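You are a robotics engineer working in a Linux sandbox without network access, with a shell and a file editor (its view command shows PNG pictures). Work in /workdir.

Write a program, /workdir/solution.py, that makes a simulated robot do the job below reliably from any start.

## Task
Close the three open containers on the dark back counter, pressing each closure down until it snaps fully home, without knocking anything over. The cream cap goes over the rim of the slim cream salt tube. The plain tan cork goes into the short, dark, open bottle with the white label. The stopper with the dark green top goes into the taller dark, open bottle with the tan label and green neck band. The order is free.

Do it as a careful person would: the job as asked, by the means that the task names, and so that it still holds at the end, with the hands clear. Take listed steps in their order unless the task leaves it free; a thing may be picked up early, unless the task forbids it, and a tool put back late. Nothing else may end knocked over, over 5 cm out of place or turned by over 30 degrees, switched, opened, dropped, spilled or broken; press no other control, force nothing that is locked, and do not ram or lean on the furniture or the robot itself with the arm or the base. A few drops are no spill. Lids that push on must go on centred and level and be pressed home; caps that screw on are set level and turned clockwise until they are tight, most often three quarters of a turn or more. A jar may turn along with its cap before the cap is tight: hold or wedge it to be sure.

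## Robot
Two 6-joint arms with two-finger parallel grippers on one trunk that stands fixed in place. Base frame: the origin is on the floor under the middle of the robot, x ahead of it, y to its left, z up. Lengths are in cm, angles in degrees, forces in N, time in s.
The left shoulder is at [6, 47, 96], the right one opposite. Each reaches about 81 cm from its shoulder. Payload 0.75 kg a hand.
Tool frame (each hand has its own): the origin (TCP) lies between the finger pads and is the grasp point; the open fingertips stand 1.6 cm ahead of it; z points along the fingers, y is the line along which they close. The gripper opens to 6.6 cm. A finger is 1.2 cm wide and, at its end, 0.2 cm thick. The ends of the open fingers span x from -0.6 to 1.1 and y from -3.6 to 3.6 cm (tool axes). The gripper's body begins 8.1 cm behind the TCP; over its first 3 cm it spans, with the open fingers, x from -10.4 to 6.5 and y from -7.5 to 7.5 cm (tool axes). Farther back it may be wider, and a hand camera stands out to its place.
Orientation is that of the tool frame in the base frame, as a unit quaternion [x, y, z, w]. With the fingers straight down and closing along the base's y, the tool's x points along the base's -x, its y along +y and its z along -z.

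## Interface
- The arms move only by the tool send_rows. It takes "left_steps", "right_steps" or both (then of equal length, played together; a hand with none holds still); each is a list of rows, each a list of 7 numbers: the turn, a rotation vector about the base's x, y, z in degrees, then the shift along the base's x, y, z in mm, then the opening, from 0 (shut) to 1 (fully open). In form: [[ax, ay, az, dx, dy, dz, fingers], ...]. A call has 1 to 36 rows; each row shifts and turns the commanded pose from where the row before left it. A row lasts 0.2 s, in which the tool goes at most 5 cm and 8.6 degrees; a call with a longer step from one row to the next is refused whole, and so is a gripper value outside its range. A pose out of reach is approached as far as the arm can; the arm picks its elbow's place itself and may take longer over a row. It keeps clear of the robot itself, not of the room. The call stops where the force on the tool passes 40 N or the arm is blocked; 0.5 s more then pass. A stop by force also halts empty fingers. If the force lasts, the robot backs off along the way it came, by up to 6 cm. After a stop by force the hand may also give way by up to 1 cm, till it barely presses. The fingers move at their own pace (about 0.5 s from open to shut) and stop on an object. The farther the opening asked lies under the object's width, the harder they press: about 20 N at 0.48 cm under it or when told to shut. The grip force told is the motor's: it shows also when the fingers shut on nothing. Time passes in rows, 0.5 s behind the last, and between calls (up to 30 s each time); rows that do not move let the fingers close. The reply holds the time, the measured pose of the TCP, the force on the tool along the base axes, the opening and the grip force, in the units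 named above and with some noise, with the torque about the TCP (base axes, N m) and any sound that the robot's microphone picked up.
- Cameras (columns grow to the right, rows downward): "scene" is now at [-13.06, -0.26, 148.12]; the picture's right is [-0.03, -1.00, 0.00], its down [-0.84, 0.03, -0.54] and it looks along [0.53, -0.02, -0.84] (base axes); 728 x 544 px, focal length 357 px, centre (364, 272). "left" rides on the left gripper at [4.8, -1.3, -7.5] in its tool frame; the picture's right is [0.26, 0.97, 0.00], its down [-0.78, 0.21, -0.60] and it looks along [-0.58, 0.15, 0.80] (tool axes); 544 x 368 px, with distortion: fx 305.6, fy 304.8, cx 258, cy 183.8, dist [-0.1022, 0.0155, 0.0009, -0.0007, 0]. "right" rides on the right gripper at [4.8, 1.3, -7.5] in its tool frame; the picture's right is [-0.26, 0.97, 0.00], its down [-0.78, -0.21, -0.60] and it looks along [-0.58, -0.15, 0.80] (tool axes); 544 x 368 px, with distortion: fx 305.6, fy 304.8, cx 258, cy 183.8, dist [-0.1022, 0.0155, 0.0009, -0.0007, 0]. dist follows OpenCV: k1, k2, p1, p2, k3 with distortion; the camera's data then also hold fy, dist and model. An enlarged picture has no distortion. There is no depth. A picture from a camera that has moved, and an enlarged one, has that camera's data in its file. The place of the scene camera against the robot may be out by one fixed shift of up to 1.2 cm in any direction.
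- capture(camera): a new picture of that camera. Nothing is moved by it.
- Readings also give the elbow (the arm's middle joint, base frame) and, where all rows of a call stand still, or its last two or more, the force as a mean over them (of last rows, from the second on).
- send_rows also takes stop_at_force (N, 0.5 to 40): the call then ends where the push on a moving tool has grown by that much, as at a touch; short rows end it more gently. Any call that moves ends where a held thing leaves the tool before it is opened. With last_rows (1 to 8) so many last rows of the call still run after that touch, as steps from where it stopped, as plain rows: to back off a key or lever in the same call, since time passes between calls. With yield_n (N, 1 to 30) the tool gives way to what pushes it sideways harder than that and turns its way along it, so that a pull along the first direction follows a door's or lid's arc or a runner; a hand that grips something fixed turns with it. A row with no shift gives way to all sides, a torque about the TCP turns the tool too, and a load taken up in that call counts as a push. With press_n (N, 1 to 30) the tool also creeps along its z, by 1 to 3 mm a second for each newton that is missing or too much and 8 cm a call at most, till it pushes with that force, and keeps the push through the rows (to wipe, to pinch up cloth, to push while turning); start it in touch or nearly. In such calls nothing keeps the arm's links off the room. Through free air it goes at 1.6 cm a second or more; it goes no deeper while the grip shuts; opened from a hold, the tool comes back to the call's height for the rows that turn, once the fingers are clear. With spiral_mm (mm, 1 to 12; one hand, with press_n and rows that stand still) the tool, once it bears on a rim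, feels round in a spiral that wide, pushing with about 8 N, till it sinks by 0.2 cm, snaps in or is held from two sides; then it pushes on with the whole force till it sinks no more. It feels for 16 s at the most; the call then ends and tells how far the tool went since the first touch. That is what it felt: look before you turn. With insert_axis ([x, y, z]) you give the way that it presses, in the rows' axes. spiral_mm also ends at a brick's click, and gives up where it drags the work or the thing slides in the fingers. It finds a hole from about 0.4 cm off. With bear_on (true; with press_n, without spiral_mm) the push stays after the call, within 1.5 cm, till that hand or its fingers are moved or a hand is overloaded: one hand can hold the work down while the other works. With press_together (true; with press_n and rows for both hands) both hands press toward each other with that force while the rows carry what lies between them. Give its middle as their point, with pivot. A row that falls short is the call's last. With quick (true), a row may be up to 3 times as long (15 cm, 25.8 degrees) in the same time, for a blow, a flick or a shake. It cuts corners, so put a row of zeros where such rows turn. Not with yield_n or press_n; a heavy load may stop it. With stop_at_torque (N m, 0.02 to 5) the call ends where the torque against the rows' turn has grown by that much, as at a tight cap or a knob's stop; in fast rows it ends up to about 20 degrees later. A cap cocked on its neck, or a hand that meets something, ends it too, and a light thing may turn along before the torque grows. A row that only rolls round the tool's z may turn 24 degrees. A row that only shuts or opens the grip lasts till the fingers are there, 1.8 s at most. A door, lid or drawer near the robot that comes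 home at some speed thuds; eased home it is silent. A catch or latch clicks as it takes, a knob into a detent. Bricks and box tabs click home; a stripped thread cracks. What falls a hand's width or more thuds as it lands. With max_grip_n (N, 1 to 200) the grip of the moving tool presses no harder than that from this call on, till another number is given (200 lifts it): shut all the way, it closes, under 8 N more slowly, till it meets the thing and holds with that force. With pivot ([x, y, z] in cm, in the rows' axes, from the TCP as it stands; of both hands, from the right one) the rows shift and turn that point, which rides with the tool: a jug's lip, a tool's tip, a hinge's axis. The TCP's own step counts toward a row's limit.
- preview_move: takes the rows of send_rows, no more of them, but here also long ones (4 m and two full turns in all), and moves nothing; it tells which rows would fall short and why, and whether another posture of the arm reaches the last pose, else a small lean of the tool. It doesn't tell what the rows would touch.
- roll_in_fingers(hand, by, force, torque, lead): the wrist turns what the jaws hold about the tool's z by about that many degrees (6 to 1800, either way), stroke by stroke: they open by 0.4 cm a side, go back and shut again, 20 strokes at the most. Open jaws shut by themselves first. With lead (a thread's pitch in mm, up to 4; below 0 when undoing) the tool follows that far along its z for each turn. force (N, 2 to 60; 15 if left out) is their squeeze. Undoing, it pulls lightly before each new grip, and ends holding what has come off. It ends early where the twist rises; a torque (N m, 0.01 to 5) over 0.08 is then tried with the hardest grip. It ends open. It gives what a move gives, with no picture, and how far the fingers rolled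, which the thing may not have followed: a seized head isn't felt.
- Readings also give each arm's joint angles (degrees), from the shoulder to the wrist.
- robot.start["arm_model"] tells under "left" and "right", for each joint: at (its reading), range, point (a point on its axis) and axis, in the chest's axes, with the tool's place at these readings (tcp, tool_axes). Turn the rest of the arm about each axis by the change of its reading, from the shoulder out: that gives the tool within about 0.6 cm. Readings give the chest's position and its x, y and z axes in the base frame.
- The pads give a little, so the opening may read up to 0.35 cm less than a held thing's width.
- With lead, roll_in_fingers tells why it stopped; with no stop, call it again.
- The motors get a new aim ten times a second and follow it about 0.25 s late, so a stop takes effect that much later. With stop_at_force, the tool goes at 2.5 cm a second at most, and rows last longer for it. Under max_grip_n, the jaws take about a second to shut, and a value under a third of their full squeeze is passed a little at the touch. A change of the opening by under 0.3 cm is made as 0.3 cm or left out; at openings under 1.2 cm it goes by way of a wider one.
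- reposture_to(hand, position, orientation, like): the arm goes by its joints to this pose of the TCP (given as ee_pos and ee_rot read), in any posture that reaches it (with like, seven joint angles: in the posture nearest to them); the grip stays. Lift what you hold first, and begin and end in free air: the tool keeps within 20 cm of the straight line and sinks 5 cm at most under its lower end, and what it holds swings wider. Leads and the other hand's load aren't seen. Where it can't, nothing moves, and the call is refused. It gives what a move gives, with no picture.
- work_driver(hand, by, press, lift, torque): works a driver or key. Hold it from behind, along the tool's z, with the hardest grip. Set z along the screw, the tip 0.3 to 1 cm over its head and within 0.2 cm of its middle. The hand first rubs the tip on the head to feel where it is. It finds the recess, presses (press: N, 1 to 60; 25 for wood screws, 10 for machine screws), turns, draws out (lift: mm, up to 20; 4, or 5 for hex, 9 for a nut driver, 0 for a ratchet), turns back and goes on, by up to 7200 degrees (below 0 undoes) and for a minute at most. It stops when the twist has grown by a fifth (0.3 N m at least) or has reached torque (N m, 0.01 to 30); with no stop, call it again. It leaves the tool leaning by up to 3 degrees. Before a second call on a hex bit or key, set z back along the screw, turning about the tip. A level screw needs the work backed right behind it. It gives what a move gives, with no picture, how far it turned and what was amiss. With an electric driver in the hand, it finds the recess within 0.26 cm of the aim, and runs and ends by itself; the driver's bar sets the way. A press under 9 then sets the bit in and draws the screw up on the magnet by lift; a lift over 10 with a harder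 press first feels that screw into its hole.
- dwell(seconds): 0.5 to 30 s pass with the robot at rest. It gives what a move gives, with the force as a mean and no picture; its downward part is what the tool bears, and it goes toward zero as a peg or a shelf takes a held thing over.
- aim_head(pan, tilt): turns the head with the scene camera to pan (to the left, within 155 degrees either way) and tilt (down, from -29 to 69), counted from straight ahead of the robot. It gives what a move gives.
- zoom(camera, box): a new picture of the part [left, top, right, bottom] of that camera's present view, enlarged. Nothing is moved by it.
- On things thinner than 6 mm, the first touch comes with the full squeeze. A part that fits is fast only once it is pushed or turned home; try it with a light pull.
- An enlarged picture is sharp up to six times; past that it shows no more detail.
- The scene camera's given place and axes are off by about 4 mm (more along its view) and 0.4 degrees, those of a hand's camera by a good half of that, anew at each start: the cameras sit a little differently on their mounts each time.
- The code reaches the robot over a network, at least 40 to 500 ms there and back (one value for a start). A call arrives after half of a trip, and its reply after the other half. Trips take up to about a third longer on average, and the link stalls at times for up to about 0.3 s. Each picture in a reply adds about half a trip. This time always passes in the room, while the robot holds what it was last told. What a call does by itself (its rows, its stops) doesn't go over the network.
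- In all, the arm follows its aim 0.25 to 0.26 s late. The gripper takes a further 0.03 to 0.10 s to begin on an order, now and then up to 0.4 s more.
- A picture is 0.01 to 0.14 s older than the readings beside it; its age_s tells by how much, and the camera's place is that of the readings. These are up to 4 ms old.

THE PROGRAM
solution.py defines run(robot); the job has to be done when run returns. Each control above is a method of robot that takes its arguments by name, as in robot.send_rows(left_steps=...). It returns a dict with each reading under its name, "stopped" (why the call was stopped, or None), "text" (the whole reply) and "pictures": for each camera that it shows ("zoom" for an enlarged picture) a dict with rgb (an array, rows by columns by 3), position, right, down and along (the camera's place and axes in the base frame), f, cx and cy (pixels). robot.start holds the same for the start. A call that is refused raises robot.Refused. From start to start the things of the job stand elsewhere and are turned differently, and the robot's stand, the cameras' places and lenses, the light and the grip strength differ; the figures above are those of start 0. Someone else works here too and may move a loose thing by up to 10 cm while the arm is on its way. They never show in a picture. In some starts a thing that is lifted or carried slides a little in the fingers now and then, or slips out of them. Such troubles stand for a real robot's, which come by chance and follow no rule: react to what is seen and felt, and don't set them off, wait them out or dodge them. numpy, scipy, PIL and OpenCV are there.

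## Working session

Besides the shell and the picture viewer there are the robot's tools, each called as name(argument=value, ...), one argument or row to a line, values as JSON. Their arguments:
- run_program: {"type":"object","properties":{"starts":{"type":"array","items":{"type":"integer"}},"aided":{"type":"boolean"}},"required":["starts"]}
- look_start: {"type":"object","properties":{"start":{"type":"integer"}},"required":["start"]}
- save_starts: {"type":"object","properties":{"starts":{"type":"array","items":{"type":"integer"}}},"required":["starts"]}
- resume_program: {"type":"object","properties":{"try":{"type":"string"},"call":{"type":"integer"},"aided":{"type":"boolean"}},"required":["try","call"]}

Start 0 reads:
t: 0.0
left_ee_pos: [27.54, 9.21, 105.56]
left_ee_rot: [0.0, 1.0, 0.007, -0.003]
left_wrist_force: [-0.3, -2.0, 1.2]
left_wrist_torque: [0.01, 0.01, 0.0]
left_finger_gap: 6.59
left_gripper_force: 0.0
left_joint angles: [60.3, 15.8, 0.0, 69.8, 0.0, 95.2, 60.3]
left_elbow: [12.92, 34.9, 123.18]
right_ee_pos: [26.21, -12.51, 108.94]
right_ee_rot: [0.0, 1.0, -0.006, -0.002]
right_wrist_force: [0.6, -0.6, 0.3]
right_wrist_torque: [-0.04, 0.01, 0.02]
right_finger_gap: 6.59
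right_gripper_force: 0.1
right_joint angles: [59.7, 8.9, 0.0, 73.1, -0.1, 98.8, 59.6]
right_elbow: [11.28, -37.89, 124.7]
chest position: [0.01, 0.01, 95.99]
chest axes: [[1.0, 0.0, 0.0], [0.0, 1.0, 0.0], [0.0, 0.0, 1.0]]
head pan, tilt: [-1.9, 57.7]
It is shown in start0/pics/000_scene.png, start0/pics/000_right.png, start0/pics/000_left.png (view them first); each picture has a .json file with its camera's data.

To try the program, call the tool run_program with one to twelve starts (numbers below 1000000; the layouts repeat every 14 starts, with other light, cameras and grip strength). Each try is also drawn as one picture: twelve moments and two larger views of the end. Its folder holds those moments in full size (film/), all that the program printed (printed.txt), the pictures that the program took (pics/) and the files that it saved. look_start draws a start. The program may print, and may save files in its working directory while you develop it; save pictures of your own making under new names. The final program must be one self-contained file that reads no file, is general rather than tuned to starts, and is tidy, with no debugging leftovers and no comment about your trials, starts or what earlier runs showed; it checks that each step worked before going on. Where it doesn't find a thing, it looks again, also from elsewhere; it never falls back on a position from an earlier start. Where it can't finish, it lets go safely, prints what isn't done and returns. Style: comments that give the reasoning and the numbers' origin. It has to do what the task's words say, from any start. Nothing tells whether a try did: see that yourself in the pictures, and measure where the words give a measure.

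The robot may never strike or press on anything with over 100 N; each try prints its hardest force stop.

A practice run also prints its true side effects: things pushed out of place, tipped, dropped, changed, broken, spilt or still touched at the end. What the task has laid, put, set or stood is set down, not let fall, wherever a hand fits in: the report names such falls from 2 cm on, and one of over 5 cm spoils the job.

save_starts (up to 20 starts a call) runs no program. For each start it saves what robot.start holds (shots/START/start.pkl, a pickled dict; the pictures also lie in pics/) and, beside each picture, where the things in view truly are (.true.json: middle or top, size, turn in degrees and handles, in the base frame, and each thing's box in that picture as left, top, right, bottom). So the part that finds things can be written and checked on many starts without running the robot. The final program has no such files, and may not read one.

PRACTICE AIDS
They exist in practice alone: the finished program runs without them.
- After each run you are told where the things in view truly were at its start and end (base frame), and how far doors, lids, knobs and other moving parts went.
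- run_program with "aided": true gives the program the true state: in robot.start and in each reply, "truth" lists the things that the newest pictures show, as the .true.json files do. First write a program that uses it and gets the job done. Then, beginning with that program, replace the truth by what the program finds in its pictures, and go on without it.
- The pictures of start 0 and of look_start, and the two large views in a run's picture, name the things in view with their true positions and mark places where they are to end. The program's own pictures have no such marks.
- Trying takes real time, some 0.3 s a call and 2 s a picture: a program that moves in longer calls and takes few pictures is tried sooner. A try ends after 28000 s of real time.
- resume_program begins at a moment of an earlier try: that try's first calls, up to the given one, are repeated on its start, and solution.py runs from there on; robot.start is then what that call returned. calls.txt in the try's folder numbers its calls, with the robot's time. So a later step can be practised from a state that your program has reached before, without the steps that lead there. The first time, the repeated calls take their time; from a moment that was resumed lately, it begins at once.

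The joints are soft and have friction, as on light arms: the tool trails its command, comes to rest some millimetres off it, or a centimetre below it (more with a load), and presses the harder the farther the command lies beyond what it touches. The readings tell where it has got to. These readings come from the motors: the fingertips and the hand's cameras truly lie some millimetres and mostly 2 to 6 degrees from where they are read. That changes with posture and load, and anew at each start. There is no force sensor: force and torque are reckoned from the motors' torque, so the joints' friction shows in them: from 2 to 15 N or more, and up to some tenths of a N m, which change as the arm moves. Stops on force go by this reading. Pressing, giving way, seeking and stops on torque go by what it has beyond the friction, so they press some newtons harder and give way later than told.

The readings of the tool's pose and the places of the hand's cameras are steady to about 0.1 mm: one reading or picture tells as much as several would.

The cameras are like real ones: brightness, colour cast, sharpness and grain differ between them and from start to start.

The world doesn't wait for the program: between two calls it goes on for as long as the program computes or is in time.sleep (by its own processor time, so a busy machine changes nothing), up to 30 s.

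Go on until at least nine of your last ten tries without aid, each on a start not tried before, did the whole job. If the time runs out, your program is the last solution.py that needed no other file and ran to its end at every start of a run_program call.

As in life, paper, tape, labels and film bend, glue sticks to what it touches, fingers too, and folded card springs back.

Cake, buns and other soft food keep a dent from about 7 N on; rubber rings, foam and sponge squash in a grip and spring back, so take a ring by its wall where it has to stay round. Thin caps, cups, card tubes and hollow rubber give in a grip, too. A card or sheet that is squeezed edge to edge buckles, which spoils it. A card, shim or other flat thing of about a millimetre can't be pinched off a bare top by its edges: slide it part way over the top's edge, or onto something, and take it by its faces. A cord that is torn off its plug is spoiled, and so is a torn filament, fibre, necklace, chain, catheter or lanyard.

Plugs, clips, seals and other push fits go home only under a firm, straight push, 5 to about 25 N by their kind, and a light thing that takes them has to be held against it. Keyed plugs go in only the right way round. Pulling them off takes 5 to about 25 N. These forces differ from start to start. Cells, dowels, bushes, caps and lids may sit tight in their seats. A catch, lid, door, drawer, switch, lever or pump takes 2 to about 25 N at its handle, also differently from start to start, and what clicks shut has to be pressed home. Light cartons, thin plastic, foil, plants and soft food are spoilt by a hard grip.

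```bash
cd /workdir && ls -laR . | head -50 && cat start0/pics/*.json && nproc && python3 -c "import cv2, scipy, numpy; print(cv2.__version__, scipy.__version__, numpy.__version__)"
```

```text
.:
total 16
drwxr-xr-x  4 agent agent 4096 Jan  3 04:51 .
drwxr-xr-x 22 root  root  4096 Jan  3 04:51 ..
drwxr-xr-x  2 agent agent 4096 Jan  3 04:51 pics
drwxr-xr-x  3 agent agent 4096 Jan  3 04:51 start0

./pics:
total 8
drwxr-xr-x 2 agent agent 4096 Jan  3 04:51 .
drwxr-xr-x 4 agent agent 4096 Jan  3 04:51 ..

./start0:
total 12
drwxr-xr-x 3 agent agent 4096 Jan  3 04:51 .
drwxr-xr-x 4 agent agent 4096 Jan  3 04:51 ..
drwxr-xr-x 2 agent agent 4096 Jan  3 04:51 pics

./start0/pics:
total 1224
drwxr-xr-x 2 agent agent   4096 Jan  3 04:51 .
drwxr-xr-x 3 agent agent   4096 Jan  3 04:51 ..
-rw-r--r-- 1 agent agent    272 Jan  1  1970 000_left.json
-rw-r--r-- 1 agent agent 302395 Jan  1  1970 000_left.png
-rw-r--r-- 1 agent agent    276 Jan  1  1970 000_right.json
-rw-r--r-- 1 agent agent 303326 Jan  1  1970 000_right.png
-rw-r--r-- 1 agent agent    197 Jan  1  1970 000_scene.json
-rw-r--r-- 1 agent agent 621730 Jan  1  1970 000_scene.png
{"position": [22.79, 7.81, 113.07], "right": [-0.2561, 0.9665, 0.0129], "down": [0.7793, 0.1984, 0.5945], "along": [0.572, 0.1623, -0.804], "f": 305.6, "cx": 258.0, "cy": 183.8, "fy": 304.8, "dist": [-0.1022, 0.0155, 0.0009, -0.0007, 0], "model": "radial", "age_s": 0.028}{"position": [21.47, -11.23, 116.64], "right": [0.256, 0.9665, -0.0134], "down": [0.7773, -0.1976, 0.5972], "along": [0.5746, -0.1634, -0.802], "f": 305.6, "cx": 258.0, "cy": 183.8, "fy": 304.8, "dist": [-0.1022, 0.0155, 0.0009, -0.0007, 0], "model": "radial", "age_s": 0.042}{"position": [-13.06, -0.26, 148.12], "right": [-0.0337, -0.9994, 0.0], "down": [-0.8443, 0.0285, -0.5351], "along":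 [0.5348, -0.018, -0.8448], "f": 357.4, "cx": 364.0, "cy": 272.0, "age_s": 0.031}2
4.12.0 1.16.1 2.3.5
```

View /workdir/start0/pics/000_scene.png

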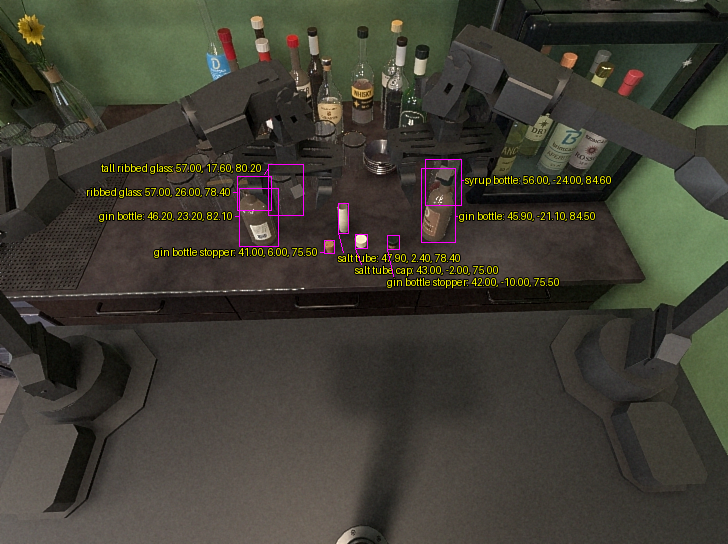

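View /workdir/start0/pics/000_right.png

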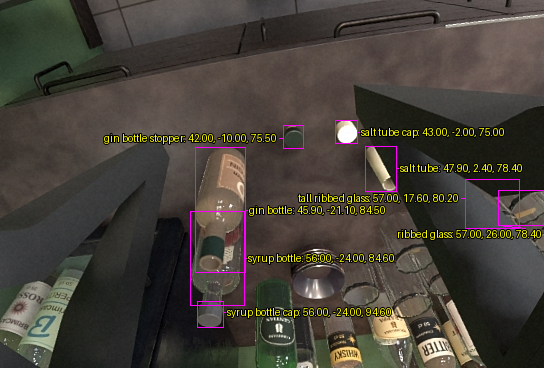

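View /workdir/start0/pics/000_left.png

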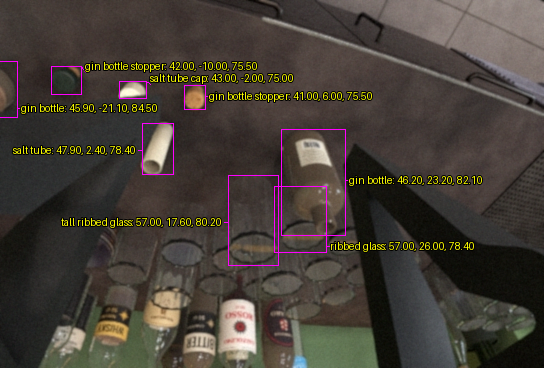

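save_starts(
  starts=[0,1,2,3,4,5,6,7,8,9,10,11,12,13,14,15,16,17,18,19],
)

```text
shots/0: start.pkl, pics/000_scene.true.json, pics/000_right.true.json, pics/000_left.true.json
shots/1: start.pkl, pics/000_scene.true.json, pics/000_right.true.json, pics/000_left.true.json
shots/2: start.pkl, pics/000_scene.true.json, pics/000_right.true.json, pics/000_left.true.json
shots/3: start.pkl, pics/000_scene.true.json, pics/000_right.true.json, pics/000_left.true.json
shots/4: start.pkl, pics/000_scene.true.json, pics/000_right.true.json, pics/000_left.true.json
shots/5: start.pkl, pics/000_scene.true.json, pics/000_right.true.json, pics/000_left.true.json
shots/6: start.pkl, pics/000_scene.true.json, pics/000_right.true.json, pics/000_left.true.json
shots/7: start.pkl, pics/000_scene.true.json, pics/000_right.true.json, pics/000_left.true.json
shots/8: start.pkl, pics/000_scene.true.json, pics/000_right.true.json, pics/000_left.true.json
shots/9: start.pkl, pics/000_scene.true.json, pics/000_right.true.json, pics/000_left.true.json
shots/10: start.pkl, pics/000_scene.true.json, pics/000_right.true.json, pics/000_left.true.json
shots/11: start.pkl, pics/000_scene.true.json, pics/000_right.true.json, pics/000_left.true.json
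shots/12: start.pkl, pics/000_scene.true.json, pics/000_right.true.json, pics/000_left.true.json
shots/13: start.pkl, pics/000_scene.true.json, pics/000_right.true.json, pics/000_left.true.json
shots/14: start.pkl, pics/000_scene.true.json, pics/000_right.true.json, pics/000_left.true.json
shots/15: start.pkl, pics/000_scene.true.json, pics/000_right.true.json, pics/000_left.true.json
shots/16: start.pkl, pics/000_scene.true.json, pics/000_right.true.json, pics/000_left.true.json
shots/17: start.pkl, pics/000_scene.true.json, pics/000_right.true.json, pics/000_left.true.json
shots/18: start.pkl, pics/000_scene.true.json, pics/000_right.true.json, pics/000_left.true.json
shots/19: start.pkl, pics/000_scene.true.json, pics/000_right.true.json, pics/000_left.true.json
```

```bash
cd /workdir && ls shots/0 shots/0/pics && cat shots/0/pics/000_scene.true.json && python3 -c "
import pickle
d=pickle.load(open('shots/0/start.pkl','rb'))
for k,v in d.items():
    if k=='pictures':
        for c,p in v.items(): print(c,{a:(b if a!='rgb' else b.shape) for a,b in p.items()})
    else: print(k,repr(v))
"
```

```text
shots/0:
pics
start.pkl

shots/0/pics:
000_left.json
000_left.png
000_left.true.json
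000_right.json
000_right.png
000_right.true.json
000_scene.json
000_scene.png
000_scene.true.json
{"time_s": 0.0, "things": [{"name": "salt tube", "centre": [47.9, 2.4, 78.4], "size": [2.4, 2.4, 8.8], "yaw": 42.0, "tilt": 0, "foot_top_z": [74.0, 82.8], "box": [338, 203, 348, 233]}, {"name": "gin bottle", "centre": [46.2, 23.2, 82.1], "size": [6.8, 6.8, 16.2], "yaw": 103.0, "tilt": 0, "foot_top_z": [74.0, 90.2], "box": [239, 188, 278, 246]}, {"name": "gin bottle", "centre": [45.9, -21.1, 84.5], "size": [6.2, 6.2, 21.0], "yaw": -171.0, "tilt": 0, "foot_top_z": [74.0, 95.0], "box": [421, 168, 455, 242]}, {"name": "gin bottle stopper", "centre": [41.0, 6.0, 75.5], "size": [2.4, 2.4, 3.0], "yaw": -90.0, "tilt": 0, "foot_top_z": [74.0, 77.0], "box": [324, 240, 334, 253]}, {"name": "syrup bottle cap", "centre": [56.0, -24.0, 94.6], "size": [3.1, 3.1, 1.9], "yaw": -98.0, "tilt": 0, "foot_top_z": [93.6, 95.5]}, {"name": "salt tube cap", "centre": [43.0, -2.0, 75.0], "size": [2.9, 2.9, 2.0], "yaw": -90.0, "tilt": 0, "foot_top_z": [74.0, 76.0], "box": [355, 234, 367, 248]}, {"name": "gin bottle stopper", "centre": [42.0, -10.0, 75.5], "size": [2.9, 2.9, 3.0], "yaw": -90.0, "tilt": 0, "foot_top_z": [74.0, 77.0], "box": [387, 235, 399, 249]}, {"name": "tall ribbed glass", "centre": [57.0, 17.6, 80.2], "size": [7.6, 7.2, 12.5], "yaw": -46.0, "tilt": 180, "foot_top_z": [74.0, 86.5], "box": [268, 164, 303, 215]}, {"name": "ribbed glass", "centre": [57.0, 26.0, 78.4], "size": [7.6, 7.2, 8.8], "yaw": -57.0, "tilt": 180, "foot_top_z": [74.0, 82.8], "box": [237, 176, 271, 210]}, {"name": "syrup bottle", "centre": [56.0, -24.0, 84.6], "size": [7.2, 7.2, 21.2], "yaw": -98.0, "tilt": 0, "foot_top_z": [74.0, 95.2], "box": [425, 159, 461, 205]}]}stopped None
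text 't: 0.0\nleft_ee_pos: [27.54, 9.21, 105.56]\nleft_ee_rot: [0.0, 1.0, 0.007, -0.003]\nleft_wrist_force: [-0.3, -2.0, 1.2]\nleft_wrist_torque: [0.01, 0.01, 0.0]\nleft_finger_gap: 6.59\nleft_gripper_force: 0.0\nleft_joint angles: [60.3, 15.8, 0.0, 69.8, 0.0, 95.2, 60.3]\nleft_elbow: [12.92, 34.9, 123.18]\nright_ee_pos: [26.21, -12.51, 108.94]\nright_ee_rot: [0.0, 1.0, -0.006, -0.002]\nright_wrist_force: [0.6, -0.6, 0.3]\nright_wrist_torque: [-0.04, 0.01, 0.02]\nright_finger_gap: 6.59\nright_gripper_force: 0.1\nright_joint angles: [59.7, 8.9, 0.0, 73.1, -0.1, 98.8, 59.6]\nright_elbow: [11.28, -37.89, 124.7]\nchest position: [0.01, 0.01, 95.99]\nchest axes: [[1.0, 0.0, 0.0], [0.0, 1.0, 0.0], [0.0, 0.0, 1.0]]\nhead pan, tilt: [-1.9, 57.7]'
t 0.0
left_ee_pos [27.54, 9.21, 105.56]
left_ee_rot [0.0, 1.0, 0.007, -0.003]
left_wrist_force [-0.3, -2.0, 1.2]
left_wrist_torque [0.01, 0.01, 0.0]
left_finger_gap 6.59
left_gripper_force 0.0
left_joint angles [60.3, 15.8, 0.0, 69.8, 0.0, 95.2, 60.3]
left_elbow [12.92, 34.9, 123.18]
right_ee_pos [26.21, -12.51, 108.94]
right_ee_rot [0.0, 1.0, -0.006, -0.002]
right_wrist_force [0.6, -0.6, 0.3]
right_wrist_torque [-0.04, 0.01, 0.02]
right_finger_gap 6.59
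right_gripper_force 0.1
right_joint angles [59.7, 8.9, 0.0, 73.1, -0.1, 98.8, 59.6]
right_elbow [11.28, -37.89, 124.7]
chest position [0.01, 0.01, 95.99]
chest axes [[1.0, 0.0, 0.0], [0.0, 1.0, 0.0], [0.0, 0.0, 1.0]]
head pan, tilt [-1.9, 57.7]
scene {'position': array([-13.06,  -0.26, 148.12]), 'right': array([-0.0337, -0.9994,  0.    ]), 'down': array([-0.8443,  0.0285, -0.5351]), 'along': array([ 0.5348, -0.018 , -0.8448]), 'f': 357.4, 'cx': 364.0, 'cy': 272.0, 'age_s': 0.031, 'rgb': (544, 728, 3)}
right {'position': array([ 21.47, -11.23, 116.64]), 'right': array([ 0.256 ,  0.9665, -0.0134]), 'down': array([ 0.7773, -0.1976,  0.5972]), 'along': array([ 0.5746, -0.1634, -0.802 ]), 'f': 305.6, 'cx': 258.0, 'cy': 183.8, 'fy': 304.8, 'dist': array([-0.1022,  0.0155,  0.0009, -0.0007,  0.    ]), 'model': 'radial', 'age_s': 0.042, 'rgb': (368, 544, 3)}
left {'position': array([ 22.79,   7.81, 113.07]), 'right': array([-0.2561,  0.9665,  0.0129]), 'down': array([0.7793, 0.1984, 0.5945]), 'along': array([ 0.572 ,  0.1623, -0.804 ]), 'f': 305.6, 'cx': 258.0, 'cy': 183.8, 'fy': 304.8, 'dist': array([-0.1022,  0.0155,  0.0009, -0.0007,  0.    ]), 'model': 'radial', 'age_s': 0.028, 'rgb': (368, 544, 3)}
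arm_model {'left': {'at': [60.33, 15.82, 0.0, 69.82, 0.0, 95.24, 60.29], 'range': [[-175.0, 175.0], [-104.0, 70.0], [0.0, 0.0], [2.0, 178.0], [-175.0, 175.0], [-105.0, 126.0], [-175.0, 175.0]], 'point': [[6.0, 47.0, -4.81], [6.0, 47.0, 0.0], [6.0, 47.0, 0.0], [12.89, 34.91, 27.24], [22.76, 17.59, 28.76], [27.69, 8.92, 29.52], [27.61, 9.06, 19.05]], 'axis': [[0.0, 0.0, -1.0], [0.8689, 0.495, 0.0], [0.0, 0.0, 0.0], [0.8689, 0.495, 0.0], [-0.4936, 0.8664, -0.076], [0.8689, 0.495, 0.0], [0.0077, -0.0134, 0.9999]], 'slides': [False, False, False, False, False, False, False], 'tcp': [27.55, 9.19, 9.55], 'tool_axes': [[-1.0, -0.0002, 0.0069], [-0.0001, 0.9999, 0.0134], [-0.0069, 0.0134, -0.9999]]}, 'right': {'at': [59.67, 8.89, 0.0, 73.06, -0.1, 98.75, 59.61], 'range': [[-175.0, 175.0], [-104.0, 70.0], [0.0, 0.0], [2.0, 178.0], [-175.0, 175.0], [-105.0, 126.0], [-175.0, 175.0]], 'point': [[6.0, -47.0, -4.8], [6.0, -47.0, 0.0], [6.0, -47.0, 0.0], [11.31, -37.92, 28.72], [21.31, -20.83, 31.52], [26.31, -12.28, 32.92], [26.26, -12.4, 22.44]], 'axis': [[0.0, 0.0, 1.0], [-0.8632, 0.5049, 0.0], [0.0, 0.0, 0.0], [-0.8632, 0.5049, 0.0], [0.4999, 0.8547, 0.14], [-0.863, 0.5051, -0.0018], [-0.0047, -0.0115, -0.9999]], 'slides': [False, False, False, False, False, False, False], 'tcp': [26.22, -12.51, 12.94], 'tool_axes': [[-1.0, 0.0, 0.0039], [-0.0001, 0.9999, -0.0115], [-0.0039, -0.0115, -0.9999]]}}
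```

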